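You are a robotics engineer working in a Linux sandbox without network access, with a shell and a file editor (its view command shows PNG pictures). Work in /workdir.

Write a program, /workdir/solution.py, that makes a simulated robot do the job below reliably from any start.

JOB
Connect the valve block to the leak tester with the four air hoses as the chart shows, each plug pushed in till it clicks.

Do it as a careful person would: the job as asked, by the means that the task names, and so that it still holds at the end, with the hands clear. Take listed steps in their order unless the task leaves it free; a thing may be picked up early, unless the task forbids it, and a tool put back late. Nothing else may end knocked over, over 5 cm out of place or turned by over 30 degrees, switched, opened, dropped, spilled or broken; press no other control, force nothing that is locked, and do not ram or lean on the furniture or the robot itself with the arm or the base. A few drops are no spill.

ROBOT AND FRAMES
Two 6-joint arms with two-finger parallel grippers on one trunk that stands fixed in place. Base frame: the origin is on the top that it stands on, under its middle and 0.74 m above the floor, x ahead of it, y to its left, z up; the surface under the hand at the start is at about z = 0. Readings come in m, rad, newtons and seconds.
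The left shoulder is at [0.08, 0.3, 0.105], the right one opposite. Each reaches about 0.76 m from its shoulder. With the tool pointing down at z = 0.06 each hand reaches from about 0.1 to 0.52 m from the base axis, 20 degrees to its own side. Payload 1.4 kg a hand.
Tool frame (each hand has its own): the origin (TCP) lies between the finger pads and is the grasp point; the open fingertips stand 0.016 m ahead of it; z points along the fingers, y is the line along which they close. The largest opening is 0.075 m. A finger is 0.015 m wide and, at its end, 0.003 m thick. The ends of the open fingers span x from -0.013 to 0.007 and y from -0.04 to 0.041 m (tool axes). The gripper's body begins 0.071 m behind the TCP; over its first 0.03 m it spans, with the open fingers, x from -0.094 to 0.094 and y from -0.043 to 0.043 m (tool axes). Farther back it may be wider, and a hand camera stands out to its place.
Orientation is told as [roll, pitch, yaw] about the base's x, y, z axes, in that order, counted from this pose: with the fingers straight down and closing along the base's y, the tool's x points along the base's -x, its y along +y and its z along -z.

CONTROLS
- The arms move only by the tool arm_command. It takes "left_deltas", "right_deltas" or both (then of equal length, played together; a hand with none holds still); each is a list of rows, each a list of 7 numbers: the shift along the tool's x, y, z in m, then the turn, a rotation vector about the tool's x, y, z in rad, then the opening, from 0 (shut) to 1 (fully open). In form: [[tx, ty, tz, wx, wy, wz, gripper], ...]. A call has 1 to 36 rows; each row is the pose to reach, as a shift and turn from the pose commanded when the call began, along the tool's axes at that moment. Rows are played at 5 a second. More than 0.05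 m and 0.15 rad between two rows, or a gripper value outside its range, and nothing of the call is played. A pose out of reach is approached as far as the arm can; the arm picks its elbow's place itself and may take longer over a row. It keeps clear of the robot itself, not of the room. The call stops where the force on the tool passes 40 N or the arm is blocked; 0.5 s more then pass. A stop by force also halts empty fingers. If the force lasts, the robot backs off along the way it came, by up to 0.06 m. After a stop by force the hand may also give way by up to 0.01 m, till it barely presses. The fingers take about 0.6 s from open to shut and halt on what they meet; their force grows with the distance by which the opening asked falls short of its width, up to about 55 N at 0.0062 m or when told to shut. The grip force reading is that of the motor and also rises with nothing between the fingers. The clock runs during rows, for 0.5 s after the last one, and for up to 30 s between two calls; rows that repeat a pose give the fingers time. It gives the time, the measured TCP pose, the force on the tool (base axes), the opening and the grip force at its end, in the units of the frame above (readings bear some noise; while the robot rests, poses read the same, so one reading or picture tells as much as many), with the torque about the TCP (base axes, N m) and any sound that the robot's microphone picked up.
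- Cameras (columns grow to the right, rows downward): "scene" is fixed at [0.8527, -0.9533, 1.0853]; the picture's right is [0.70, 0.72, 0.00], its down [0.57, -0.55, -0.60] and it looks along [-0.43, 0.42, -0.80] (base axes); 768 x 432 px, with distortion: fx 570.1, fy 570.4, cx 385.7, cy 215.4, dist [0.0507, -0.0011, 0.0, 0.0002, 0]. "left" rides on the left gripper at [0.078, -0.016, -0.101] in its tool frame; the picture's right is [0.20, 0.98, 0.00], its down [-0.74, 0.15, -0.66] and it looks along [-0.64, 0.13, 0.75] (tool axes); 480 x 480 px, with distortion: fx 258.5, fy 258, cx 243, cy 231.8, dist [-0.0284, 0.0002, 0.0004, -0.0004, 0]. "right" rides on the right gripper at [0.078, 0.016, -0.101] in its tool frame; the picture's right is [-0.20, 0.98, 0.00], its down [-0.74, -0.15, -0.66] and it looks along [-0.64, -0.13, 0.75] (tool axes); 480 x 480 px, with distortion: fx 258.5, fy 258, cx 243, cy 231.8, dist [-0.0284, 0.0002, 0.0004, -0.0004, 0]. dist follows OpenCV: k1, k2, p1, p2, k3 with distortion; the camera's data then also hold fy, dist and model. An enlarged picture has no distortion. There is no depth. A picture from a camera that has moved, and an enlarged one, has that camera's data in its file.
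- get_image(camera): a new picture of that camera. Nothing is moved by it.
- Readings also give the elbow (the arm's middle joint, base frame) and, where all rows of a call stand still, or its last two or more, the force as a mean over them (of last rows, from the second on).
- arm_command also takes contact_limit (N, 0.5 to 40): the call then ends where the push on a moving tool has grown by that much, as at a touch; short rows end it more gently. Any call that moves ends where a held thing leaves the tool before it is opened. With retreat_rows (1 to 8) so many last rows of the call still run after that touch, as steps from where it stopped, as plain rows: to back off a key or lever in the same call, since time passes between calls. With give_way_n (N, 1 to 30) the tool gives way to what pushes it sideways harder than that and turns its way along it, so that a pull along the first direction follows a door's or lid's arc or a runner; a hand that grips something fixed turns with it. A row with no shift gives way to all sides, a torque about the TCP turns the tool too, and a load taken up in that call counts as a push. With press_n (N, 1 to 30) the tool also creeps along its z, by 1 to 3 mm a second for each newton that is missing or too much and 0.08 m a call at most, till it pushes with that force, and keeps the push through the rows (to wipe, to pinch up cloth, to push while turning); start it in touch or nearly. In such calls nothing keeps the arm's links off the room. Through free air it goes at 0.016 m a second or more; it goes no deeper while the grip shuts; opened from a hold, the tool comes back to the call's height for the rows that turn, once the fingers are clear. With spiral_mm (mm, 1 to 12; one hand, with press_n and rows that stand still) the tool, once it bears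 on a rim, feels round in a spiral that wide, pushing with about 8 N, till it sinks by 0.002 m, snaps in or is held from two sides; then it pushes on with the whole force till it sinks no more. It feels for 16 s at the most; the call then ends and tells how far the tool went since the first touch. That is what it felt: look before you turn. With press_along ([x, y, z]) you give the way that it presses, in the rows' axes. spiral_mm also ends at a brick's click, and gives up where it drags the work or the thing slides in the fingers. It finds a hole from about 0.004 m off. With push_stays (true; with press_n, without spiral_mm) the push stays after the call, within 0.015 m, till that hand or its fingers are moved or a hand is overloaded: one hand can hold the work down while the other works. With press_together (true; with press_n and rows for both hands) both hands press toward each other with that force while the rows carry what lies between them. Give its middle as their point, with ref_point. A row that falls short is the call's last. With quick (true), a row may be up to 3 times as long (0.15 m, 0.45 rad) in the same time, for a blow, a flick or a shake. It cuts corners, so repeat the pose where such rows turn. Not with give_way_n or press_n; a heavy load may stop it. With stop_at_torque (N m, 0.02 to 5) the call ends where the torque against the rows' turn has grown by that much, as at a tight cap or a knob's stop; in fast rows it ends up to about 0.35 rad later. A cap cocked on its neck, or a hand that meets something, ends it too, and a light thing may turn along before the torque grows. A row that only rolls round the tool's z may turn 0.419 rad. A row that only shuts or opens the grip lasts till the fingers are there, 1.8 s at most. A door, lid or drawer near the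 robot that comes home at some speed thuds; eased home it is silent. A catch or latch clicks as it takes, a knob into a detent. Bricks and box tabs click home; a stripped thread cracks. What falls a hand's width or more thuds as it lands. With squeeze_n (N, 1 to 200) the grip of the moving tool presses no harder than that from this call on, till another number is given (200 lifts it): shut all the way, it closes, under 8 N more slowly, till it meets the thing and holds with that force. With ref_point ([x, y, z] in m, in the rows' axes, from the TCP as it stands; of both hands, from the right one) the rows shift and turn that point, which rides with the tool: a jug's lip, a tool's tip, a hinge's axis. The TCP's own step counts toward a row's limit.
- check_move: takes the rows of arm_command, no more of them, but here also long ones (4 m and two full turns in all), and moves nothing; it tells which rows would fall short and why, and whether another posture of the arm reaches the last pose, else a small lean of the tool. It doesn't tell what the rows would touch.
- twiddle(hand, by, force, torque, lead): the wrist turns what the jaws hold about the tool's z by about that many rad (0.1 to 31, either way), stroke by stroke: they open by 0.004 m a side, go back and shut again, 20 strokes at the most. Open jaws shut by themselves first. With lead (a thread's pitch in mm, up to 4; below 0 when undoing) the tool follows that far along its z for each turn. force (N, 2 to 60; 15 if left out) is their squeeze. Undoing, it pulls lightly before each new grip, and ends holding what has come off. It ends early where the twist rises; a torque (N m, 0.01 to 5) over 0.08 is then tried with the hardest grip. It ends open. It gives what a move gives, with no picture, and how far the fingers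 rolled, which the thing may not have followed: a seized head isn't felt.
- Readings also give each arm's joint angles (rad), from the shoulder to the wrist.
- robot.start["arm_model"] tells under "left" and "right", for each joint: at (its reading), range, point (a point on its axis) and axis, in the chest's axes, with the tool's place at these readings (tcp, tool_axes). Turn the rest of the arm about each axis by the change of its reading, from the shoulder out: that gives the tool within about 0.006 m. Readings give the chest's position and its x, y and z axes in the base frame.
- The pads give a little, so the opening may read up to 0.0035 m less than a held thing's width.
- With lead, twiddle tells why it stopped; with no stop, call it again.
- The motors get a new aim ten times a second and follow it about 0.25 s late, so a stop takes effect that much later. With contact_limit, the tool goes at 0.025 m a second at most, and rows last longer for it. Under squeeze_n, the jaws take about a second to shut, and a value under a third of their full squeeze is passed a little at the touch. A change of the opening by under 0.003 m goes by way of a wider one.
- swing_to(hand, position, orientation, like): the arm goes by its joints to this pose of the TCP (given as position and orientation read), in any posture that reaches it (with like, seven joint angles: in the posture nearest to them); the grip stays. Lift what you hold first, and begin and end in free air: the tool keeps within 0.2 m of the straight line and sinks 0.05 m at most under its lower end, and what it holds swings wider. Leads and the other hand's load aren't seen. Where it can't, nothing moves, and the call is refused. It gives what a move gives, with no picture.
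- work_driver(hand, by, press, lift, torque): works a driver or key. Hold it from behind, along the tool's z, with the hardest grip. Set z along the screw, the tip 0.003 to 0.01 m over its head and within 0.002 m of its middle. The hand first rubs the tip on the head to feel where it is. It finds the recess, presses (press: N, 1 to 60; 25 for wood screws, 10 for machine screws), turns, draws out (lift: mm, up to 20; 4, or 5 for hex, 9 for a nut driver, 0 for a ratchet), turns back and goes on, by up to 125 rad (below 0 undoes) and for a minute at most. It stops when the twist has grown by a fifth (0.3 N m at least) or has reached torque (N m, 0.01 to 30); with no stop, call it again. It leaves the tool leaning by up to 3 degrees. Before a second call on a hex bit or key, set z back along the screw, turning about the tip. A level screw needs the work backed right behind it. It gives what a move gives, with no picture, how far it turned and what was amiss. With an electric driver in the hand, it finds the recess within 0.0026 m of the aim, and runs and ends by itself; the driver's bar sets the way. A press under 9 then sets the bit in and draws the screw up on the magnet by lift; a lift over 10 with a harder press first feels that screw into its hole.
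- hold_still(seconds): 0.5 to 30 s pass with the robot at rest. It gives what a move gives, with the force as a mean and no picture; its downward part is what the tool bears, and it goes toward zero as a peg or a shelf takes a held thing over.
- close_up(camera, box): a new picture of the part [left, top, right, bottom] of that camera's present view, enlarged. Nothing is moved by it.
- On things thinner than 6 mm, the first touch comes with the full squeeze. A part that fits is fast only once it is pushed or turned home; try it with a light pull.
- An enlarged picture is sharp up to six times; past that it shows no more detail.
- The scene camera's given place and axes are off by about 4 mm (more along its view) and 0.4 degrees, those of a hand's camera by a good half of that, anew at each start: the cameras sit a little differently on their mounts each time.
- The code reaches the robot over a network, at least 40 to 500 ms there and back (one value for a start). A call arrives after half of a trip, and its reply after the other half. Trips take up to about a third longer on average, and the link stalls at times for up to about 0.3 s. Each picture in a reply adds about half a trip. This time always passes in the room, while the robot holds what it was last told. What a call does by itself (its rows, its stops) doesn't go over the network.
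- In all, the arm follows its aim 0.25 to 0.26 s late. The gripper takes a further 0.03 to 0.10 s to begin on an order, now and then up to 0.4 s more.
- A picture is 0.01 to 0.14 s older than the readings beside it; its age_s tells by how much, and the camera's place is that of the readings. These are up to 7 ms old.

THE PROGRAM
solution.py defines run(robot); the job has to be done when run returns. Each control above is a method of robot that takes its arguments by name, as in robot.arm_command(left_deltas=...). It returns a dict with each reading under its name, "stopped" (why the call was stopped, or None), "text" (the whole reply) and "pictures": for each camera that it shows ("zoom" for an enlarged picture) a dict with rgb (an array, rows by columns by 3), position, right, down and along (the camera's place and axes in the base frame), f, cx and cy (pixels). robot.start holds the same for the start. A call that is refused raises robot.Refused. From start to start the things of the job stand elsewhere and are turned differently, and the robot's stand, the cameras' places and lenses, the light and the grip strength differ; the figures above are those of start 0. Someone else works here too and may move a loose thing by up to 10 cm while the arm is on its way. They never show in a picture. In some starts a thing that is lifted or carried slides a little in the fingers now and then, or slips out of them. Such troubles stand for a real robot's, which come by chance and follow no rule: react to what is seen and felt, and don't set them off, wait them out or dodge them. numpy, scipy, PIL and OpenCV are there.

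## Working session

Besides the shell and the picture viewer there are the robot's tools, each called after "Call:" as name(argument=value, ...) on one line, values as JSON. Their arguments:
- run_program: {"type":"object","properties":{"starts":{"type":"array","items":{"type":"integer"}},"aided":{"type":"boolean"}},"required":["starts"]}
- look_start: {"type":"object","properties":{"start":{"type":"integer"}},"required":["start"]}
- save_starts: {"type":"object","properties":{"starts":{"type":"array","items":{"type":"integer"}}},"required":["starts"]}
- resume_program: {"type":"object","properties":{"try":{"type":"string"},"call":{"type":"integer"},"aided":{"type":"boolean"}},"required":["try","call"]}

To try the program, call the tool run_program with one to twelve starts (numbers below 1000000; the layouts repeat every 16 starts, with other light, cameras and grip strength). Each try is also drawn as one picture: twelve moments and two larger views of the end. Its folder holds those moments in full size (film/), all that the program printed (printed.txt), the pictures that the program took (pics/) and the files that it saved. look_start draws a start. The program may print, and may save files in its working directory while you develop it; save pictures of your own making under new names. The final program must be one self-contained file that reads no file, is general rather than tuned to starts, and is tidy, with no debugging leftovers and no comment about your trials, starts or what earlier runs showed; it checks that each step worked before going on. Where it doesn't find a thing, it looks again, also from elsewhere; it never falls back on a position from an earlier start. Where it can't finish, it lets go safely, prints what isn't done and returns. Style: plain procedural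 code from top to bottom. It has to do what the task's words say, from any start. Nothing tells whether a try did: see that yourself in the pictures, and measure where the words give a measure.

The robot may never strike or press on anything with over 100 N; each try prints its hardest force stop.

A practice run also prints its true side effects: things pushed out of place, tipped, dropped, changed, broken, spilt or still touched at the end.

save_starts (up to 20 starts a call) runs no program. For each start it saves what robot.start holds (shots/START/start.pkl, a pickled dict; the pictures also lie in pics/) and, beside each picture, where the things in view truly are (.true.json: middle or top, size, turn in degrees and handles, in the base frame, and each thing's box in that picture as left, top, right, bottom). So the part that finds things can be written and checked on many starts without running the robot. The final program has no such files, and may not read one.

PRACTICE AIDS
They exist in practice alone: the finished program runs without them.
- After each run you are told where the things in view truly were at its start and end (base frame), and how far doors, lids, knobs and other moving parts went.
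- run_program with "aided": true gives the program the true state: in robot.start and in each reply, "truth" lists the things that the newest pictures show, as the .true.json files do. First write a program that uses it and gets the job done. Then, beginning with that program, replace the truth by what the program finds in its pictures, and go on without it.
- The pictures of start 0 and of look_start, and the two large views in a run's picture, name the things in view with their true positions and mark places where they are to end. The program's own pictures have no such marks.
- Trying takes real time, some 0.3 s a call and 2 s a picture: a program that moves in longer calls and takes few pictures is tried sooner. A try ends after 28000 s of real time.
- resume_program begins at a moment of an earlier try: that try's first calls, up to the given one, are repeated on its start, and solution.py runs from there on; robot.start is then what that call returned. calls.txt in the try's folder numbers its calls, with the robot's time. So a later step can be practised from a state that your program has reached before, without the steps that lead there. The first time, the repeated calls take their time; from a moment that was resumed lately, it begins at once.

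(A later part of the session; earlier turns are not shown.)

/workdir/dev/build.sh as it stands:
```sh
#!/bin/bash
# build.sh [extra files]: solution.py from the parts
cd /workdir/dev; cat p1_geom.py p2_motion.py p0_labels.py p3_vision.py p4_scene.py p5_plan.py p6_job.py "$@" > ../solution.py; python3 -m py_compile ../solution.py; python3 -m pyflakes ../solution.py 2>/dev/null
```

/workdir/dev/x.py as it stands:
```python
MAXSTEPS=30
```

Call:
run_program(starts=[179,177], aided=true)

```text
start 179: the program ran to its end; ended at 177 s after 162 calls; force stops 0; side effects: none; picture: runs/041_start179/film.png
truly, at the start (base frame, m): blue air hose middle [0.338, -0.187, 0.004]; blue hose plug middle [0.345, -0.497, 0.008], turned -175.0 degrees; blue hose plug middle [0.332, 0.123, 0.008], turned -173.0 degrees; red air hose middle [0.446, -0.253, 0.005]; red hose plug middle [0.431, -0.561, 0.008], turned -18.0 degrees; red hose plug middle [0.439, 0.056, 0.008], turned -172.0 degrees; yellow air hose middle [0.438, -0.323, 0.007]; yellow hose plug middle [0.48, -0.629, 0.008], turned 6.0 degrees; yellow hose plug middle [0.376, -0.02, 0.008], turned -165.0 degrees; green air hose middle [0.493, -0.167, 0.004]; green hose plug middle [0.504, -0.477, 0.008], turned -174.0 degrees; green hose plug middle [0.481, 0.143, 0.008], turned -172.0 degrees; hose chart middle [0.06, -0.682, 0.133], turned 99.0 degrees
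truly, at the end (base frame, m): blue air hose middle [0.338, -0.187, 0.004]; blue hose plug middle [0.345, -0.497, 0.008], turned -173.0 degrees; blue hose plug middle [0.332, 0.123, 0.008], turned -166.0 degrees; red air hose middle [0.446, -0.253, 0.005]; red hose plug middle [0.431, -0.561, 0.008], turned -17.0 degrees; red hose plug middle [0.439, 0.056, 0.008], turned -172.0 degrees; yellow air hose middle [0.438, -0.323, 0.007]; yellow hose plug middle [0.48, -0.629, 0.008], turned 7.0 degrees; yellow hose plug middle [0.376, -0.02, 0.008], turned -165.0 degrees; green air hose middle [0.481, -0.293, 0.02]; green hose plug middle [0.325, -0.346, 0.044], turned -106.0 degrees; green hose plug middle [0.325, -0.208, 0.044], turned -77.0 degrees; hose chart middle [0.06, -0.682, 0.133], turned 99.0 degrees
Not done: the red hose is not fast in port 1 of the tester.
Not done: the blue hose is not fast in port 3 of the tester.
Not done: the yellow hose is not fast in port 4 of the tester.
Not done: the blue hose is not fast in port FILL of the valve.
Not done: the red hose is not fast in port VENT of the valve.
Not done: the yellow hose is not fast in port CLAMP of the valve.

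start 177: the program ran to its end; ended at 235 s after 169 calls; force stops 0; side effects: none; picture: runs/041_start177/film.png
truly, at the start (base frame, m): blue air hose middle [0.379, -0.203, 0.004]; blue hose plug middle [0.369, -0.513, 0.008], turned -179.0 degrees; blue hose plug middle [0.391, 0.106, 0.008], turned -177.0 degrees; red air hose middle [0.485, -0.396, 0.005]; red hose plug middle [0.47, -0.703, 0.008], turned -9.0 degrees; red hose plug middle [0.537, -0.092, 0.008], turned -176.0 degrees; yellow air hose middle [0.414, -0.318, 0.004]; yellow hose plug middle [0.412, -0.627, 0.008], turned -164.0 degrees; yellow hose plug middle [0.467, -0.015, 0.008], turned 71.0 degrees; green air hose middle [0.488, -0.28, 0.004]; green hose plug middle [0.534, -0.586, 0.008], turned -173.0 degrees; green hose plug middle [0.444, 0.025, 0.008], turned -77.0 degrees; hose chart middle [-0.016, -0.663, 0.133], turned 85.0 degrees
truly, at the end (base frame, m): blue air hose middle [0.379, -0.203, 0.004]; blue hose plug middle [0.369, -0.513, 0.008], turned -178.0 degrees; blue hose plug middle [0.391, 0.106, 0.008], turned -174.0 degrees; red air hose middle [0.479, -0.337, 0.02]; red hose plug middle [0.325, -0.438, 0.044], turned 92.0 degrees; red hose plug middle [0.325, -0.254, 0.044], turned -60.0 degrees; yellow air hose middle [0.414, -0.318, 0.004]; yellow hose plug middle [0.412, -0.627, 0.008], turned -165.0 degrees; yellow hose plug middle [0.467, -0.015, 0.008], turned 71.0 degrees; green air hose middle [0.488, -0.281, 0.004]; green hose plug middle [0.535, -0.586, 0.008], turned -168.0 degrees; green hose plug middle [0.444, 0.025, 0.008], turned -70.0 degrees; hose chart middle [-0.016, -0.663, 0.133], turned 85.0 degrees
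Not done: the green hose is not fast in port 2 of the tester.
Not done: the blue hose is not fast in port 3 of the tester.
Not done: the yellow hose is not fast in port 4 of the tester.
Not done: the blue hose is not fast in port FILL of the valve.
Not done: the yellow hose is not fast in port CLAMP of the valve.
Not done: the green hose is not fast in port LIFT of the valve.
```

```bash
cd /workdir/dev; for r in 041_start179 041_start177; do grep "^check_ports\|^press_again\|^do_step\|  bear\|^!! .*stopped\| plug_in" ../runs/$r/log.txt | cut -c1-110; echo; done
```

```text
  bear 2 [-4.7, 0.3, 0.1] [4.9, 0.7, -1.0] clicks 0
  bear 3 [-6.0, 0.2, 0.1] [6.9, 1.4, 0.3] clicks 0
  bear 5 [-9.4, 0.2, 0.1] [7.7, 0.7, 0.2] clicks 0
  bear 0 [-9.4, 0.2, 0.1] [1.3, -0.9, -0.1] clicks 0
 plug_in True
do_step True t=60 real=108 call=50
check_ports 1 [('valve', 3)]
do_step True t=86 real=163 call=71
check_ports 1 [('valve', 3)]
  bear 2 [-4.1, -0.2, -0.3] [4.5, 1.4, -0.5] clicks 0
  bear 3 [-5.6, -0.2, -0.3] [6.5, 0.2, -1.2] clicks 0
  bear 5 [-9.1, -0.1, -0.3] [7.8, 0.7, -1.6] clicks 0
  bear 0 [-9.1, -0.1, -0.3] [1.4, 0.0, -0.2] clicks 0
 plug_in False
do_step False t=129 real=246 call=111
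check_ports 2 [('valve', 3), ('tester', 1)]
  bear 9 [-10.9, 0.3, 0.3] [6.9, 1.6, -0.6] clicks 0
  bear 17 [-12.9, 0.4, 0.4] [16.0, 1.7, -0.2] clicks 0
  bear 25 [-16.4, 0.5, 0.7] [18.6, 3.5, 3.7] clicks 1
  bear 0 [-16.5, 0.6, 0.7] [0.5, 1.2, 1.0] clicks 1
press_again ('valve', 3)
check_ports 2 [('tester', 1)]
  bear 9 [-10.6, 0.2, 0.4] [7.9, 0.4, -0.6] clicks 1
  bear 17 [-15.8, -0.0, 0.7] [13.2, 1.9, -2.4] clicks 2
  bear 25 [-15.9, -0.0, 0.7] [18.9, -0.7, 1.4] clicks 2
  bear 0 [-15.9, -0.1, 0.7] [2.8, -0.2, 1.1] clicks 2
press_again ('tester', 1)
check_ports 2 []

do_step True t=61 real=89 call=35
check_ports 0 []
  bear 2 [-4.0, 0.1, -0.8] [5.6, -0.2, 0.1] clicks 0
  bear 3 [-5.4, 0.1, -0.9] [8.1, 0.6, 0.4] clicks 0
  bear 5 [-8.7, 0.2, -0.9] [9.3, 1.0, -0.2] clicks 0
  bear 7 [-9.0, 0.1, -0.9] [8.1, 0.5, -0.5] clicks 0
  bear 0 [-9.1, 0.2, -0.9] [0.8, -0.2, -2.4] clicks 0
 plug_in True
do_step True t=114 real=189 call=74
check_ports 1 [('tester', 0)]
  bear 2 [-3.7, 0.0, -0.6] [5.2, -0.3, 0.2] clicks 0
  bear 3 [-5.4, 0.0, -0.6] [7.8, 1.3, -0.6] clicks 0
  bear 5 [-8.8, 0.0, -0.5] [8.0, -0.2, -2.0] clicks 0
  bear 7 [-9.2, 0.0, -0.5] [9.3, 1.1, -1.1] clicks 0
  bear 0 [-9.3, 0.0, -0.5] [1.9, 0.2, -1.2] clicks 0
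 plug_in False
do_step False t=169 real=287 call=116
check_ports 2 [('tester', 0), ('valve', 1)]
  bear 9 [-9.4, -0.3, 3.4] [7.4, 1.0, -1.3] clicks 0
!!  ['heard: snap', 'stopped in row 3 (right hand): the arm was blocked; the commanded pose is now the measure
  bear 17 [-14.4, -0.2, 3.7] [0.0, -0.7, 0.5] clicks 1
  bear 25 [-14.5, -0.2, 3.8] [17.2, -0.6, 2.6] clicks 1
  bear 0 [-14.5, -0.1, 3.8] [-0.8, -0.6, -0.2] clicks 1
press_again ('tester', 0)
check_ports 2 [('valve', 1)]
  bear 9 [-13.3, 0.7, -0.8] [7.5, 0.7, -1.6] clicks 1
  bear 17 [-18.4, 0.7, -0.5] [16.1, -0.1, 0.0] clicks 2
  bear 25 [-18.5, 0.6, -0.5] [22.7, 1.9, 1.8] clicks 2
  bear 0 [-18.5, 0.6, -0.4] [2.2, 0.3, 1.5] clicks 2
press_again ('valve', 1)
check_ports 2 []
```

```bash
cd /workdir/dev; mkdir -p old/c17; cp p?_*.py old/c17/; ./build.sh dbg.py x.py; du -sh /workdir/runs; df -h /workdir | tail -1
```

```text
9.0G	/workdir/runs
/dev/vda        252G   11G   71G  14% /
```

Call:
run_program(starts=[185,186,187,188,189,190,191,195,196,197,211,227], aided=true)

```text
start 185: the program ran to its end; ended at 410 s after 458 calls; force stops 0; side effects: none; picture: runs/042_start185/film.png
truly, at the start (base frame, m): blue air hose middle [0.441, -0.313, 0.005]; blue hose plug middle [0.435, -0.622, 0.008], turned -176.0 degrees; blue hose plug middle [0.471, -0.008, 0.008], turned 79.0 degrees; red air hose middle [0.44, -0.245, 0.007]; red hose plug middle [0.463, -0.551, 0.008], turned 77.0 degrees; red hose plug middle [0.461, 0.063, 0.008], turned -179.0 degrees; yellow air hose middle [0.38, -0.274, 0.004]; yellow hose plug middle [0.35, -0.582, 0.008], turned 178.0 degrees; yellow hose plug middle [0.409, 0.035, 0.008], turned 178.0 degrees; green air hose middle [0.512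, -0.337, 0.004]; green hose plug middle [0.475, -0.645, 0.008], turned 178.0 degrees; green hose plug middle [0.549, -0.029, 0.008], turned -180.0 degrees
truly, at the end (base frame, m): blue air hose middle [0.469, -0.317, 0.021]; blue hose plug middle [0.325, -0.484, 0.045], turned 90.0 degrees; blue hose plug middle [0.325, -0.162, 0.045], turned 88.0 degrees; red air hose middle [0.477, -0.317, 0.027]; red hose plug middle [0.325, -0.438, 0.045], turned -90.0 degrees; red hose plug middle [0.325, -0.254, 0.045], turned -94.0 degrees; yellow air hose middle [0.468, -0.284, 0.021]; yellow hose plug middle [0.325, -0.392, 0.045], turned 89.0 degrees; yellow hose plug middle [0.325, -0.116, 0.045], turned 89.0 degrees; green air hose middle [0.481, -0.294, 0.028]; green hose plug middle [0.325, -0.346, 0.045], turned 100.0 degrees; green hose plug middle [0.325, -0.208, 0.045], turned -88.0 degrees
All four hoses are connected.

start 186: the program ran to its end; ended at 2718 s after 2587 calls; force stops 0; side effects: none; picture: runs/042_start186/film.png
truly, at the start (base frame, m): blue air hose middle [0.377, -0.304, 0.007]; blue hose plug middle [0.333, -0.606, 0.009], turned -15.0 degrees; red air hose middle [0.51, -0.355, 0.005]; red hose plug middle [0.464, -0.657, 0.008], turned 173.0 degrees; red hose plug middle [0.542, -0.048, 0.008], turned 179.0 degrees; yellow air hose middle [0.487, -0.433, 0.007]; yellow hose plug middle [0.525, -0.734, 0.008], turned -172.0 degrees; green air hose middle [0.44, -0.183, 0.005]; green hose plug middle [0.342, -0.469, 0.008], turned -45.0 degrees; green hose plug middle [0.472, 0.123, 0.008], turned -180.0 degrees; hose chart middle [0.008, -0.667, 0.133], turned 91.0 degrees
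truly, at the end (base frame, m): blue air hose middle [0.463, -0.333, 0.021]; blue hose plug middle [0.325, -0.484, 0.045], turned -89.0 degrees; blue hose plug middle [0.325, -0.162, 0.045], turned -91.0 degrees; red air hose middle [0.475, -0.355, 0.025]; red hose plug middle [0.325, -0.438, 0.045], turned -94.0 degrees; red hose plug middle [0.325, -0.254, 0.045], turned -90.0 degrees; yellow air hose middle [0.466, -0.291, 0.022]; yellow hose plug middle [0.325, -0.392, 0.045], turned 89.0 degrees; yellow hose plug middle [0.325, -0.117, 0.045], turned 88.0 degrees; green air hose middle [0.447, -0.35, 0.036]; green hose plug middle [0.328, -0.395, 0.015], turned 29.0 degrees; green hose plug middle [0.325, -0.208, 0.045], turned -90.0 degrees; hose chart middle [0.008, -0.667, 0.133], turned 91.0 degrees
Not done: the green hose is not fast in port LIFT of the valve.

start 187: the program ran to its end; ended at 488 s after 424 calls; force stops 0; side effects: none; picture: runs/042_start187/film.png
truly, at the start (base frame, m): blue air hose middle [0.411, -0.335, 0.005]; blue hose plug middle [0.332, -0.632, 0.008], turned 72.0 degrees; blue hose plug middle [0.474, -0.032, 0.008], turned 172.0 degrees; red air hose middle [0.504, -0.195, 0.004]; red hose plug middle [0.437, -0.495, 0.008], turned -166.0 degrees; red hose plug middle [0.582, 0.102, 0.008], turned -175.0 degrees; yellow air hose middle [0.365, -0.447, 0.004]; yellow hose plug middle [0.36, -0.757, 0.008], turned -180.0 degrees; yellow hose plug middle [0.37, -0.136, 0.008], turned -172.0 degrees; green air hose middle [0.53, -0.273, 0.005]; green hose plug middle [0.484, -0.578, 0.008], turned -175.0 degrees; green hose plug middle [0.521, 0.035, 0.008], turned 67.0 degrees
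truly, at the end (base frame, m): blue air hose middle [0.465, -0.324, 0.02]; blue hose plug middle [0.325, -0.484, 0.045], turned -91.0 degrees; blue hose plug middle [0.325, -0.162, 0.045], turned 91.0 degrees; red air hose middle [0.479, -0.324, 0.022]; red hose plug middle [0.325, -0.438, 0.045], turned -91.0 degrees; red hose plug middle [0.325, -0.254, 0.045], turned -85.0 degrees; yellow air hose middle [0.469, -0.282, 0.021]; yellow hose plug middle [0.325, -0.392, 0.045], turned -90.0 degrees; yellow hose plug middle [0.325, -0.116, 0.045], turned -90.0 degrees; green air hose middle [0.481, -0.286, 0.024]; green hose plug middle [0.325, -0.346, 0.045], turned -95.0 degrees; green hose plug middle [0.325, -0.208, 0.045], turned -91.0 degrees
All four hoses are connected.

start 188: the program ran to its end; ended at 449 s after 434 calls; force stops 0; side effects: none; picture: runs/042_start188/film.png
truly, at the start (base frame, m): blue air hose middle [0.408, -0.361, 0.004]; blue hose plug middle [0.448, -0.662, 0.008], turned -178.0 degrees; blue hose plug middle [0.356, -0.06, 0.008], turned -174.0 degrees; red air hose middle [0.485, -0.367, 0.005]; red hose plug middle [0.484, -0.676, 0.008], turned -176.0 degrees; red hose plug middle [0.509, -0.059, 0.008], turned 87.0 degrees; yellow air hose middle [0.418, -0.288, 0.005]; yellow hose plug middle [0.389, -0.593, 0.008], turned -34.0 degrees; yellow hose plug middle [0.405, 0.016, 0.008], turned -154.0 degrees; green air hose middle [0.487, -0.172, 0.004]; green hose plug middle [0.527, -0.474, 0.008], turned -175.0 degrees; green hose plug middle [0.441, 0.129, 0.008], turned -175.0 degrees; hose chart middle [0.08, -0.63, 0.133], turned 94.0 degrees
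truly, at the end (base frame, m): blue air hose middle [0.465, -0.314, 0.019]; blue hose plug middle [0.325, -0.484, 0.045], turned -92.0 degrees; blue hose plug middle [0.325, -0.162, 0.045], turned -92.0 degrees; red air hose middle [0.474, -0.331, 0.026]; red hose plug middle [0.325, -0.438, 0.045], turned -91.0 degrees; red hose plug middle [0.325, -0.254, 0.045], turned -90.0 degrees; yellow air hose middle [0.473, -0.275, 0.024]; yellow hose plug middle [0.325, -0.392, 0.045], turned 90.0 degrees; yellow hose plug middle [0.325, -0.116, 0.045], turned 89.0 degrees; green air hose middle [0.477, -0.284, 0.024]; green hose plug middle [0.325, -0.346, 0.045], turned -92.0 degrees; green hose plug middle [0.325, -0.208, 0.045], turned -88.0 degrees; hose chart middle [0.08, -0.63, 0.133], turned 94.0 degrees
All four hoses are connected.

start 189: the program ran to its end; ended at 428 s after 418 calls; force stops 0; side effects: none; picture: runs/042_start189/film.png
truly, at the start (base frame, m): blue air hose middle [0.384, -0.198, 0.004]; blue hose plug middle [0.444, -0.498, 0.008], turned -172.0 degrees; blue hose plug middle [0.324, 0.103, 0.008], turned -167.0 degrees; red air hose middle [0.568, -0.38, 0.004]; red hose plug middle [0.552, -0.69, 0.008], turned 178.0 degrees; red hose plug middle [0.586, -0.071, 0.008], turned 179.0 degrees; yellow air hose middle [0.366, -0.277, 0.006]; yellow hose plug middle [0.441, -0.577, 0.008], turned 91.0 degrees; yellow hose plug middle [0.318, 0.028, 0.009], turned 93.0 degrees; green air hose middle [0.385, -0.377, 0.006]; green hose plug middle [0.356, -0.684, 0.009], turned 89.0 degrees; green hose plug middle [0.477, -0.084, 0.008], turned 8.0 degrees; hose chart middle [0.125, -0.701, 0.133], turned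 105.0 degrees
truly, at the end (base frame, m): blue air hose middle [0.467, -0.304, 0.025]; blue hose plug middle [0.325, -0.484, 0.045], turned -90.0 degrees; blue hose plug middle [0.325, -0.162, 0.045], turned 90.0 degrees; red air hose middle [0.482, -0.335, 0.026]; red hose plug middle [0.325, -0.438, 0.045], turned -89.0 degrees; red hose plug middle [0.325, -0.254, 0.045], turned -90.0 degrees; yellow air hose middle [0.459, -0.275, 0.023]; yellow hose plug middle [0.325, -0.392, 0.045], turned 89.0 degrees; yellow hose plug middle [0.325, -0.116, 0.045], turned -90.0 degrees; green air hose middle [0.482, -0.268, 0.028]; green hose plug middle [0.325, -0.346, 0.045], turned 91.0 degrees; green hose plug middle [0.325, -0.208, 0.045], turned 91.0 degrees; hose chart middle [0.125, -0.701, 0.133], turned 105.0 degrees
All four hoses are connected.

start 190: the program ran to its end; ended at 477 s after 459 calls; force stops 0; side effects: none; picture: runs/042_start190/film.png
truly, at the start (base frame, m): blue air hose middle [0.45, -0.304, 0.004]; blue hose plug middle [0.448, -0.614, 0.008], turned -168.0 degrees; blue hose plug middle [0.464, 0.006, 0.008], turned -173.0 degrees; red air hose middle [0.483, -0.442, 0.004]; red hose plug middle [0.47, -0.752, 0.008], turned -164.0 degrees; red hose plug middle [0.485, -0.131, 0.008], turned -170.0 degrees; yellow air hose middle [0.352, -0.274, 0.004]; yellow hose plug middle [0.327, -0.581, 0.008], turned 174.0 degrees; yellow hose plug middle [0.349, 0.036, 0.008], turned -173.0 degrees; green air hose middle [0.512, -0.252, 0.004]; green hose plug middle [0.522, -0.562, 0.008], turned -174.0 degrees; green hose plug middle [0.501, 0.058, 0.008], turned -172.0 degrees; hose chart middle [0.014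, -0.717, 0.133], turned 103.0 degrees
truly, at the end (base frame, m): blue air hose middle [0.467, -0.328, 0.022]; blue hose plug middle [0.325, -0.484, 0.045], turned 90.0 degrees; blue hose plug middle [0.325, -0.162, 0.045], turned 91.0 degrees; red air hose middle [0.479, -0.34, 0.024]; red hose plug middle [0.325, -0.438, 0.045], turned 89.0 degrees; red hose plug middle [0.325, -0.254, 0.045], turned -88.0 degrees; yellow air hose middle [0.471, -0.278, 0.027]; yellow hose plug middle [0.325, -0.392, 0.045], turned 89.0 degrees; yellow hose plug middle [0.325, -0.116, 0.045], turned 89.0 degrees; green air hose middle [0.481, -0.296, 0.022]; green hose plug middle [0.325, -0.346, 0.045], turned 97.0 degrees; green hose plug middle [0.325, -0.208, 0.045], turned -89.0 degrees
All four hoses are connected.

start 191: the program ran to its end; ended at 421 s after 455 calls; force stops 0; side effects: none; picture: runs/042_start191/film.png
truly, at the start (base frame, m): blue air hose middle [0.415, -0.319, 0.004]; blue hose plug middle [0.391, -0.628, 0.008], turned -169.0 degrees; blue hose plug middle [0.464, -0.013, 0.008], turned -175.0 degrees; red air hose middle [0.521, -0.429, 0.004]; red hose plug middle [0.596, -0.729, 0.008], turned -155.0 degrees; red hose plug middle [0.451, -0.127, 0.008], turned -83.0 degrees; yellow air hose middle [0.36, -0.4, 0.004]; yellow hose plug middle [0.379, -0.708, 0.008], turned -179.0 degrees; yellow hose plug middle [0.34, -0.09, 0.008], turned -174.0 degrees; green air hose middle [0.53, -0.332, 0.005]; green hose plug middle [0.502, -0.638, 0.008], turned 77.0 degrees; green hose plug middle [0.511, -0.024, 0.008], turned -9.0 degrees; hose chart middle [0.018, -0.683, 0.133], turned 76.0 degrees
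truly, at the end (base frame, m): blue air hose middle [0.467, -0.316, 0.02]; blue hose plug middle [0.325, -0.484, 0.045], turned -90.0 degrees; blue hose plug middle [0.325, -0.162, 0.045], turned 91.0 degrees; red air hose middle [0.472, -0.336, 0.024]; red hose plug middle [0.325, -0.438, 0.045], turned 91.0 degrees; red hose plug middle [0.325, -0.254, 0.045], turned 89.0 degrees; yellow air hose middle [0.472, -0.277, 0.025]; yellow hose plug middle [0.325, -0.392, 0.045], turned 90.0 degrees; yellow hose plug middle [0.325, -0.116, 0.045], turned 89.0 degrees; green air hose middle [0.476, -0.29, 0.027]; green hose plug middle [0.325, -0.346, 0.045], turned 97.0 degrees; green hose plug middle [0.325, -0.208, 0.045], turned 89.0 degrees; hose chart middle [0.018, -0.683, 0.133], turned 76.0 degrees
All four hoses are connected.

start 195: the program ran to its end; ended at 452 s after 440 calls; force stops 0; side effects: none; picture: runs/042_start195/film.png
truly, at the start (base frame, m): blue air hose middle [0.338, -0.187, 0.004]; blue hose plug middle [0.345, -0.497, 0.008], turned -175.0 degrees; blue hose plug middle [0.332, 0.123, 0.008], turned -173.0 degrees; red air hose middle [0.446, -0.253, 0.005]; red hose plug middle [0.431, -0.561, 0.008], turned -18.0 degrees; red hose plug middle [0.439, 0.056, 0.008], turned -172.0 degrees; yellow air hose middle [0.438, -0.323, 0.007]; yellow hose plug middle [0.48, -0.629, 0.008], turned 6.0 degrees; yellow hose plug middle [0.376, -0.02, 0.008], turned -165.0 degrees; green air hose middle [0.493, -0.167, 0.004]; green hose plug middle [0.504, -0.477, 0.008], turned -174.0 degrees; green hose plug middle [0.481, 0.143, 0.008], turned -172.0 degrees; hose chart middle [0.06, -0.682, 0.133], turned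 99.0 degrees
truly, at the end (base frame, m): blue air hose middle [0.464, -0.328, 0.022]; blue hose plug middle [0.325, -0.484, 0.045], turned 90.0 degrees; blue hose plug middle [0.325, -0.162, 0.045], turned 92.0 degrees; red air hose middle [0.471, -0.311, 0.025]; red hose plug middle [0.325, -0.438, 0.045], turned -91.0 degrees; red hose plug middle [0.325, -0.254, 0.045], turned -89.0 degrees; yellow air hose middle [0.471, -0.278, 0.023]; yellow hose plug middle [0.325, -0.392, 0.045], turned -91.0 degrees; yellow hose plug middle [0.325, -0.116, 0.045], turned 88.0 degrees; green air hose middle [0.48, -0.303, 0.027]; green hose plug middle [0.325, -0.346, 0.045], turned -93.0 degrees; green hose plug middle [0.325, -0.208, 0.045], turned -89.0 degrees; hose chart middle [0.06, -0.682, 0.133], turned 99.0 degrees
All four hoses are connected.

start 196: the program ran to its end; ended at 626 s after 434 calls; force stops 0; side effects: none; picture: runs/042_start196/film.png
truly, at the start (base frame, m): blue air hose middle [0.419, -0.246, 0.004]; blue hose plug middle [0.448, -0.554, 0.008], turned -171.0 degrees; blue hose plug middle [0.39, 0.063, 0.008], turned -169.0 degrees; red air hose middle [0.575, -0.341, 0.004]; red hose plug middle [0.58, -0.652, 0.008], turned -178.0 degrees; red hose plug middle [0.572, -0.032, 0.008], turned -177.0 degrees; yellow air hose middle [0.352, -0.441, 0.004]; yellow hose plug middle [0.345, -0.75, 0.008], turned -177.0 degrees; yellow hose plug middle [0.357, -0.13, 0.008], turned -178.0 degrees; green air hose middle [0.481, -0.391, 0.004]; green hose plug middle [0.457, -0.7, 0.008], turned 180.0 degrees; green hose plug middle [0.504, -0.082, 0.008], turned -179.0 degrees; hose chart middle [0.084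, -0.735, 0.133], turned 93.0 degrees
truly, at the end (base frame, m): blue air hose middle [0.468, -0.328, 0.02]; blue hose plug middle [0.325, -0.484, 0.045], turned -92.0 degrees; blue hose plug middle [0.325, -0.162, 0.045], turned 91.0 degrees; red air hose middle [0.48, -0.341, 0.02]; red hose plug middle [0.325, -0.438, 0.045], turned 91.0 degrees; red hose plug middle [0.325, -0.254, 0.045], turned 89.0 degrees; yellow air hose middle [0.449, -0.297, 0.019]; yellow hose plug middle [0.325, -0.392, 0.045], turned -89.0 degrees; yellow hose plug middle [0.325, -0.116, 0.045], turned -90.0 degrees; green air hose middle [0.481, -0.293, 0.024]; green hose plug middle [0.325, -0.346, 0.045], turned -96.0 degrees; green hose plug middle [0.325, -0.208, 0.045], turned -90.0 degrees
All four hoses are connected.

start 197: the program ran to its end; ended at 823 s after 578 calls; force stops 0; side effects: none; picture: runs/042_start197/film.png
truly, at the start (base frame, m): blue air hose middle [0.35, -0.232, 0.004]; blue hose plug middle [0.341, -0.542, 0.008], turned -178.0 degrees; red air hose middle [0.58, -0.381, 0.004]; red hose plug middle [0.589, -0.691, 0.008], turned -177.0 degrees; red hose plug middle [0.573, -0.071, 0.008], turned -176.0 degrees; yellow air hose middle [0.391, -0.301, 0.004]; yellow hose plug middle [0.35, -0.608, 0.008], turned 176.0 degrees; yellow hose plug middle [0.431, 0.007, 0.008], turned 176.0 degrees; green air hose middle [0.479, -0.324, 0.004]; green hose plug middle [0.466, -0.633, 0.008], turned -178.0 degrees; green hose plug middle [0.492, -0.014, 0.008], turned -177.0 degrees
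truly, at the end (base frame, m): blue air hose middle [0.467, -0.319, 0.019]; blue hose plug middle [0.325, -0.484, 0.045], turned -92.0 degrees; blue hose plug middle [0.325, -0.162, 0.045], turned -91.0 degrees; red air hose middle [0.474, -0.329, 0.023]; red hose plug middle [0.325, -0.438, 0.045], turned -93.0 degrees; red hose plug middle [0.325, -0.254, 0.045], turned -82.0 degrees; yellow air hose middle [0.471, -0.276, 0.022]; yellow hose plug middle [0.325, -0.392, 0.045], turned 90.0 degrees; yellow hose plug middle [0.325, -0.116, 0.045], turned 89.0 degrees; green air hose middle [0.482, -0.286, 0.023]; green hose plug middle [0.325, -0.346, 0.045], turned -92.0 degrees; green hose plug middle [0.325, -0.208, 0.045], turned -89.0 degrees
All four hoses are connected.

start 211: the program ran to its end; ended at 498 s after 492 calls; force stops 0; side effects: none; picture: runs/042_start211/film.png
truly, at the start (base frame, m): blue air hose middle [0.338, -0.187, 0.004]; blue hose plug middle [0.345, -0.497, 0.008], turned -175.0 degrees; blue hose plug middle [0.332, 0.123, 0.008], turned -173.0 degrees; red air hose middle [0.446, -0.253, 0.005]; red hose plug middle [0.431, -0.561, 0.008], turned -18.0 degrees; red hose plug middle [0.439, 0.056, 0.008], turned -172.0 degrees; yellow air hose middle [0.438, -0.323, 0.007]; yellow hose plug middle [0.48, -0.629, 0.008], turned 6.0 degrees; yellow hose plug middle [0.376, -0.02, 0.008], turned -165.0 degrees; green air hose middle [0.493, -0.167, 0.004]; green hose plug middle [0.504, -0.477, 0.008], turned -174.0 degrees; green hose plug middle [0.481, 0.143, 0.008], turned -172.0 degrees; hose chart middle [0.06, -0.682, 0.133], turned 99.0 degrees
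truly, at the end (base frame, m): blue air hose middle [0.463, -0.326, 0.021]; blue hose plug middle [0.325, -0.484, 0.045], turned 89.0 degrees; blue hose plug middle [0.325, -0.162, 0.045], turned 91.0 degrees; red air hose middle [0.472, -0.312, 0.025]; red hose plug middle [0.325, -0.438, 0.045], turned -95.0 degrees; red hose plug middle [0.325, -0.254, 0.045], turned -89.0 degrees; yellow air hose middle [0.471, -0.278, 0.023]; yellow hose plug middle [0.325, -0.392, 0.045], turned -91.0 degrees; yellow hose plug middle [0.325, -0.116, 0.045], turned -87.0 degrees; green air hose middle [0.48, -0.303, 0.027]; green hose plug middle [0.325, -0.346, 0.045], turned -93.0 degrees; green hose plug middle [0.325, -0.208, 0.045], turned -87.0 degrees; hose chart middle [0.06, -0.682, 0.133], turned 99.0 degrees
All four hoses are connected.

start 227: the program ran to its end; ended at 469 s after 447 calls; force stops 0; side effects: none; picture: runs/042_start227/film.png
truly, at the start (base frame, m): blue air hose middle [0.338, -0.187, 0.004]; blue hose plug middle [0.345, -0.497, 0.008], turned -175.0 degrees; blue hose plug middle [0.332, 0.123, 0.008], turned -173.0 degrees; red air hose middle [0.446, -0.253, 0.005]; red hose plug middle [0.431, -0.561, 0.008], turned -18.0 degrees; red hose plug middle [0.439, 0.056, 0.008], turned -172.0 degrees; yellow air hose middle [0.438, -0.323, 0.007]; yellow hose plug middle [0.48, -0.629, 0.008], turned 6.0 degrees; yellow hose plug middle [0.376, -0.02, 0.008], turned -165.0 degrees; green air hose middle [0.493, -0.167, 0.004]; green hose plug middle [0.504, -0.477, 0.008], turned -174.0 degrees; green hose plug middle [0.481, 0.143, 0.008], turned -172.0 degrees; hose chart middle [0.06, -0.682, 0.133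], turned 99.0 degrees
truly, at the end (base frame, m): blue air hose middle [0.46, -0.342, 0.02]; blue hose plug middle [0.325, -0.484, 0.045], turned 89.0 degrees; blue hose plug middle [0.325, -0.162, 0.045], turned 90.0 degrees; red air hose middle [0.47, -0.313, 0.024]; red hose plug middle [0.325, -0.438, 0.045], turned -96.0 degrees; red hose plug middle [0.325, -0.254, 0.045], turned -90.0 degrees; yellow air hose middle [0.464, -0.29, 0.027]; yellow hose plug middle [0.325, -0.392, 0.045], turned 89.0 degrees; yellow hose plug middle [0.325, -0.117, 0.045], turned 83.0 degrees; green air hose middle [0.482, -0.292, 0.024]; green hose plug middle [0.325, -0.346, 0.045], turned -92.0 degrees; green hose plug middle [0.325, -0.208, 0.045], turned -89.0 degrees; hose chart middle [0.06, -0.682, 0.133], turned 99.0 degrees
All four hoses are connected.
```

```bash
cd /workdir/dev; ./st.sh 042_start186 | cut -c1-150;  ./st.sh $(cd ../runs; ls -d 042_* | grep -v 186) | grep "==\|FAIL\|!\|{\|haul\|CRASH\|^-" | cut -c1-150; grep "^survey" ../runs/042_start186/log.txt | head -14 | cut -c1-230; grep -h "^do_step" ../runs/042_start18[56]/log.txt | sed -n '10p;$p'; python3 top.py 042_start186 1 2 3 4 5 6 7 8 9 10 11 12
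```

```text
== 042_start186
 1 t1 r plug l c1.98 (554,-61,79) b00 [79 -35 20]>305,69,140,-35,0 g OK t=54 =37
 2 t1 r in r c0.14 (312,62,129) b00 [124 3 5]>10 g P OK t=95 =76
 3 v3 y in r c2.25 (555,-574,290) b00 [266 3 -20]>-12 g P OK t=139 =122
 4 v2 r haul r c0.81 (616,-328,-19) b02 [161 -30 5]>442,-483,158,-30,0 g OK t=166 =140
 5 v2 r in r c1.13 (507,-636,274) b00 [254 3 -15]>-12 g P OK t=209 =184
 6 t4 y plug r c0.95 (322,-68,135) b00 [305 15 5]>281,42,300,15,-18 g OK t=258 =225
 7 t2 g plug l c0.29 (488,117,92) b00 [92 0 5]>290,97,160,0,0 g OK t=284 =247
 8 t2 g in r c0.31 (286,102,135) b00 [130 3 5]>14 g P OK t=328 =290
 9 t4 y hose l c0.53 (430,-98,132) b12 [133 -25 0]>428,-38,120,-25,0 g OK t=354 =309
10 t4 y in l c0.14 (377,51,124) b00 [119 3 5]>-32 g P OK t=395 =352
11 v1 b in r c0.08 (345,-605,244) b00 [244 3 5]>-12 g P OK t=437 =396
12 t3 b in l c0.29 (360,13,107) b00 [112 3 5]>-37 g g g P OK t=497 =461
13 v4 g haul r c0.24 (470,-214,0) b14 [180 -15 5]>401,-299,179,-15,0 g!0.0014 FAIL t=598 =554
14 v4 g plug r c2.01 (585,-182,206) b00 [206 -35 20]>404,-579,220,-35,0 nosight FAIL t=631 =586
15 v4 g hose r c0.46 (500,-240,61) b08 [71 15 0]>351,-662,140,-14,0 g!0.0012 FAIL t=744 =687
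16 v4 g plug r c1.61 (548,-182,210) b00 [210 -35 10]>384,-594,220,-35,0 nosight FAIL t=846 =783
17 v4 g hose r c0.00 (449,-330,234) b04 [234 0 0]>427,-555,240,0,0 g OK t=989 =919
18 v4 g hose r c0.04 (497,-369,231) b28 [231 -5 0]>506,-417,240,-5,-18 g OK t=1135 =1058
19 v4 g hose r c0.17 (434,-397,175) b21 [176 0 0]>464,-500,220,0,-18 nosight FAIL t=1263 =1185
20 v4 g hose r c0.17 (434,-397,175) b21 [176 0 0]>464,-500,220,0,-18 nosight FAIL t=1392 =1312
21 v4 g hose r c0.17 (434,-397,174) b21 [174 0 0]>464,-500,220,0,-18 nosight FAIL t=1525 =1439
22 v4 g hose r c0.17 (434,-397,175) b21 [176 0 0]>464,-500,220,0,-18 nosight FAIL t=1655 =1566
23 v4 g hose r c0.13 (435,-397,174) b21 [175 0 0]>464,-500,220,0,-18 nosight FAIL t=1784 =1693
24 v4 g hose r c0.17 (434,-397,177) b21 [178 0 0]>464,-500,220,0,-18 nosight FAIL t=1916 =1820
25 v4 g hose r c0.17 (434,-397,175) b21 [176 0 0]>464,-500,220,0,-18 nosight FAIL t=2048 =1947
26 v4 g hose r c0.14 (435,-397,176) b21 [176 0 0]>464,-500,220,0,-18 nosight FAIL t=2178 =2074
27 v4 g hose r c0.16 (434,-397,176) b21 [177 0 0]>464,-500,220,0,-18 nosight FAIL t=2315 =2201
28 v4 g hose r c0.17 (434,-397,176) b21 [177 0 0]>464,-500,220,0,-18 nosight FAIL t=2453 =2328
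29 v4 g hose r c0.18 (434,-397,174) b21 [174 0 0]>464,-500,220,0,-18 nosight FAIL t=2586 =2455
30 v4 g hose r c0.17 (434,-397,174) b21 [174 0 0]>464,-500,220,0,-18 nosight FAIL t=2716 =2582
== 042_start185
== 042_start187
== 042_start188
== 042_start189
== 042_start190
 5 v2 r in r c2.60 (478,-726,253) b00 [248 3 -20]>-12 g P! nolabel P OK t=286 =272
== 042_start191
== 042_start195
== 042_start196
== 042_start197
10 t3 b in l c0.01 (372,64,86) b00 [86 3 0]>-37 g g g FAIL t=547 =385
13 t3 b in l c0.17 (358,6,111) b00 [111 3 5]>-37 g g g FAIL t=690 =487
== 042_start211
== 042_start227
survey scene r(473,-659,251,0.95) r(554,-60,79,0.84) y(386,-169,133,0.86) y(531,-734,276,0.83) g(353,-471,244,0.95) g(485,108,84,0.81) b(342,-607,245,0.94) b(338,-17,111,0.83) r<y y<rg g<b b<y
survey scene r(507,-501,276,0.90) r(312,61,129,0.86) y(549,-571,285,0.82) g(489,121,71,0.87) g(357,-469,261,0.86) b(344,-607,253,0.93) b(338,-13,111,0.83) r<y y<rg g<rb b<g
survey scene r(506,-507,281,0.89) y(554,-573,290,0.84) y(299,-40,131,0.81) g(489,121,69,0.88) g(357,-469,261,0.86) b(344,-607,253,0.93) b(339,-14,111,0.83) r<y y<r g<rb b<ry
survey scene g(357,-469,259,0.87) g(488,122,77,0.84) b(344,-606,253,0.92) b(340,-15,111,0.83) g<ryb b<ry
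survey scene r(506,-636,274,0.84) g(356,-471,257,0.91) g(488,119,82,0.82) b(345,-606,255,0.92) b(344,-16,114,0.83) r<y g<ryb b<ry
survey scene g(356,-470,257,0.91) g(488,119,82,0.82) b(345,-606,255,0.92) b(344,-16,114,0.83) g<ryb b<ry
survey scene g(356,-471,257,0.91) g(488,119,82,0.82) b(345,-606,255,0.92) b(344,-16,114,0.83) g<ryb b<ry
survey right g(341,-493,251,0.93) b(327,-634,257,0.94) g<ry b<y
survey scene g(356,-471,257,0.91) g(487,119,84,0.82) b(345,-606,255,0.92) b(344,-16,114,0.83) g<ryb b<ry
survey right b(340,-634,257,0.86)
survey scene g(356,-471,257,0.91) g(488,119,82,0.82) b(345,-606,255,0.92) b(344,-16,114,0.83) g<ryb b<ry
survey right y(322,-67,135,0.94) g(505,131,84,0.96) b(355,-8,114,0.97) b<y
survey scene y(310,5,141,0.85) g(356,-468,257,0.89) g(488,116,92,0.77) b(345,-606,255,0.92) b(354,-8,113,0.80) y<rg g<ry b<ry
survey scene y(311,5,141,0.84) g(360,-456,253,0.84) g(286,101,135,0.83) b(344,-606,253,0.93) b(353,-8,114,0.81) y<rg g<ry b<ry
do_step True t=409 real=965 call=453
do_step False t=2716 real=5265 call=2582
```

View /workdir/view/a.png

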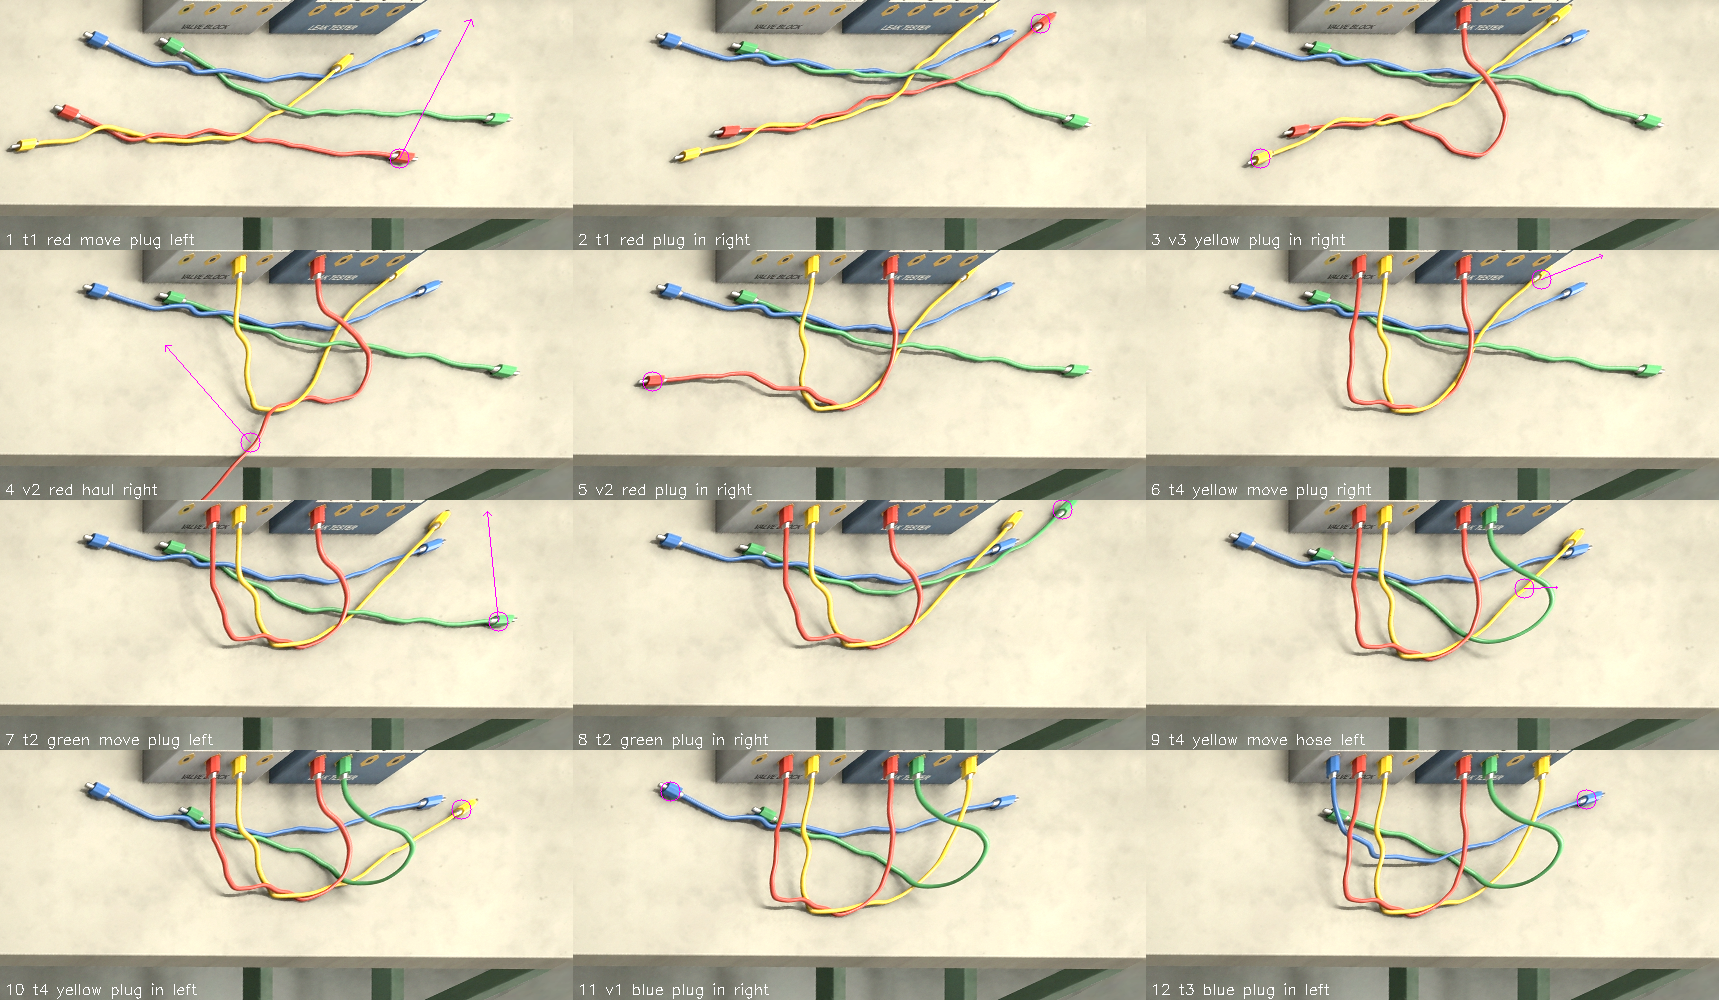

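```bash
cd /workdir/dev; ./st.sh 042_start195 042_start211 042_start227 | cut -c1-110; ./st.sh 042_start197 | tail -7 | cut -c1-120; ./step.sh 042_start197 10 1 | cut -c1-130 | grep -v "#"; ./step.sh 042_start197 13 1 | cut -c1-130 | grep -v "#"; grep calib ../runs/042_start197/log.txt
```

```text
== 042_start195
 1 v4 g in r c0.13 (514,-474,272) b00 [267 3 -5]>-10 g P OK t=68 =56
 2 t2 g plug l c0.06 (474,150,105) b00 [105 -5 0]>286,40,120,-5,0 g OK t=93 =77
 3 t2 g in r c0.11 (289,44,131) b00 [126 3 0]>14 g P OK t=135 =118
 4 v3 y in r c1.34 (490,-627,276) b00 [251 3 -10]>-12 g P OK t=181 =165
 5 t4 y in l c3.07 (359,68,119) b00 [120 3 0]>-32 g P OK t=231 =220
 6 v2 r in r c0.06 (534,-433,264) b00 [264 3 -5]>-12 g P OK t=274 =264
 7 t1 r plug l c0.02 (448,71,105) b00 [105 -5 0]>286,40,120,-5,0 g OK t=300 =287
 8 t1 r in r c0.05 (289,42,119) b00 [125 3 0]>10 g P OK t=346 =333
 9 t3 b in l c0.01 (330,118,94) b00 [94 3 0]>-37 g g g P OK t=407 =391
10 v1 b in r c0.98 (321,-647,261) b00 [236 3 0]>-12 g P OK t=450 =435
== 042_start211
 1 v4 g in r c0.13 (509,-459,274) b00 [269 3 0]>-10 g P OK t=73 =64
 2 t2 g plug l c0.03 (462,145,109) b00 [109 0 0]>285,90,120,0,0 g OK t=95 =83
 3 t2 g in r c0.20 (295,90,131) b00 [131 3 10]>14 g P OK t=142 =131
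 4 t4 y in l c1.05 (384,-22,105) b00 [100 3 10]>-29 g P OK t=187 =178
 5 v3 y in r c1.76 (488,-617,281) b00 [256 3 -10]>-12 g P OK t=233 =225
 6 v2 r in r c0.47 (556,-478,253) b00 [253 3 -15]>-12 g P OK t=276 =270
 7 t1 r plug l c0.02 (439,68,111) b00 [111 -5 0]>285,46,120,-5,0 g OK t=298 =289
 8 t1 r in r c0.10 (294,67,122) b00 [127 3 5]>12 g P OK t=365 =357
 9 t3 b in l c0.01 (342,117,88) b00 [88 3 0]>-37 g g g P OK t=426 =419
10 v1 b plug r c0.02 (334,-641,274) b00 [94 -5 -0]>362,-614,60,-5,0 g OK t=454 =442
11 v1 b in r c0.01 (373,-596,238) b00 [238 3 0]>-12 g P OK t=497 =487
== 042_start227
 1 v4 g in r c0.17 (492,-479,272) b00 [267 3 -5]>-10 g P OK t=67 =56
 2 t2 g plug l c0.13 (457,133,107) b00 [107 0 0]>263,51,120,0,0 g OK t=94 =80
 3 t2 g in r c0.17 (262,46,131) b00 [131 3 5]>12 g P OK t=135 =119
 4 t4 y in l c0.70 (365,-31,103) b00 [98 3 10]>-27 g P OK t=186 =171
 5 v2 r in r c0.35 (419,-561,266) b00 [251 3 0]>-10 g P OK t=230 =217
 6 t1 r plug l c0.02 (422,42,96) b00 [96 -5 0]>264,38,140,-5,0 g OK t=258 =240
 7 t1 r in r c0.58 (284,20,126) b00 [136 3 5]>7 g P OK t=300 =281
 8 v3 y plug r c0.54 (482,-609,286) b00 [107 -20 10]>424,-545,80,-20,0 g OK t=326 =301
 9 v3 y in r c0.62 (420,-563,272) b00 [252 3 0]>-12 g P OK t=368 =344
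10 t3 b in l c0.01 (321,112,90) b00 [90 3 0]>-35 g g P OK t=425 =399
11 v1 b in r c0.64 (302,-662,253) b00 [233 3 0]>-10 g P OK t=467 =442
 9 v3 y in r c0.05 (346,-621,244) b00 [239 3 0]>-12 g P OK t=498 =351
10 t3 b in l c0.01 (372,64,86) b00 [86 3 0]>-37 g g g FAIL t=547 =385
11 v1 b plug r c0.02 (347,-545,268) b00 [88 0 0]>420,-567,60,0,0 g OK t=582 =406
12 v1 b in r c0.05 (435,-573,259) b00 [254 3 0]>-12 g P OK t=644 =455
13 t3 b in l c0.17 (358,6,111) b00 [111 3 5]>-37 g g g FAIL t=690 =487
14 t3 b plug r c0.14 (351,2,114) b00 [294 -10 -5]>283,-7,340,-10,0 g OK t=727 =508
15 t3 b in r c0.95 (286,-11,131) b00 [151 3 0]>17 g P OK t=819 =573
plan_step (((tester,2,blue),plug in),left,cost 0.01 op 0.031,blue [371.7,64.3] 86 deg 0.88 b0.00,R(h,p,r)=[86.0,3.0,0.0],-> roll -
  153_l sight blue [363.4,71.8] 88 deg 0.95 b0.00 (true,b,[361.0,78.0,8.0],90)
  154_l sight blue [362.9,71.0] 88 deg 0.93 b0.00 (true,b,[361.0,78.0,8.0],90)
  155_l sight blue [361.7,71.4] 88 deg 0.93 b0.00 (true,b,[361.0,78.0,8.0],90)
  touch_bench True dz [-0.8,-1.1,-5.2]
  grip_on_bench True 0.014 dz [1.7,-1.6,-5.5] F [0.6,-2.9,9.4]
 take True
    find_held_plug [18.1,-1.9,6.7] [4.3,-1.0,-0.4] share 0.55
  156_lz gripped_plug tip [33.1,-2.0,7.0] pitch 1.0 ahead 16.5
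  touch_bench True dz [-0.1,2.0,-5.5]
  grip_on_bench True 0.0138 dz [0.7,1.7,-5.5] F [0.4,-1.5,7.2]
    find_held_plug [13.8,-1.8,13.1] [6.0,-1.8,-1.0] share 0.54
  157_lz gripped_plug tip [28.8,-2.1,13.6] pitch 1.8 ahead 15.8
  touch_bench True dz [-2.0,-0.1,-5.5]
  grip_on_bench True 0.0139 dz [-2.9,0.3,-5.5] F [0.6,-0.1,6.6]
    find_held_plug [15.4,-2.3,8.8] [3.5,-5.5,-1.5] share 0.58
  158_lz gripped_plug tip [30.3,-2.7,10.2] pitch 5.4 ahead 15.0
 put_back None
do_step False t=547 real=985 call=385
plan_step (((tester,2,blue),plug in),left,cost 0.17 op 0.031,blue [358.3,6.0] 111 deg 0.90 b0.00,R(h,p,r)=[111.0,3.0,5.0],-> roll 
  195_l sight blue [347.8,12.1] 111 deg 0.95 b0.00 (true,b,[347.0,19.0,8.0],90)
  196_l sight blue [348.4,10.3] 113 deg 0.94 b0.00 (true,b,[347.0,19.0,8.0],90)
  touch_bench True dz [2.0,-0.1,-5.7]
  grip_on_bench True 0.0139 dz [-2.1,-1.2,-6.5] F [-0.9,-2.8,8.0]
 take True
    find_held_plug [18.0,-2.2,9.3] [1.8,-5.2,-1.3] share 0.62
  197_lz gripped_plug tip [33.0,-2.6,10.7] pitch 5.2 ahead 18.0
  touch_bench True dz [0.2,-0.0,-4.3]
  grip_on_bench True 0.014 dz [-0.6,-0.3,-4.8] F [1.2,-4.0,3.3]
    find_held_plug [14.4,-1.6,11.6] [4.6,-11.4,0.4] share 0.58
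  198_lz gripped_plug tip [29.1,-1.6,14.6] pitch 11.4 ahead 15.6
  touch_bench True dz [-0.6,0.3,-4.1]
  grip_on_bench True 0.0141 dz [-2.0,-0.2,-4.7] F [-0.9,-1.6,6.4]
    find_held_plug [12.2,-1.2,13.0] [5.1,-5.6,-0.3] share 0.57
  199_lz gripped_plug tip [27.1,-1.4,14.5] pitch 5.6 ahead 14.2
 put_back None
do_step False t=690 real=1243 call=487
calibrate left [-32.0, 40.0, -28.0, 23.0, -35.0, -6.0]
calibrate right [-41.0, 21.0, -21.0, -5.0, -13.0, 7.0]
```

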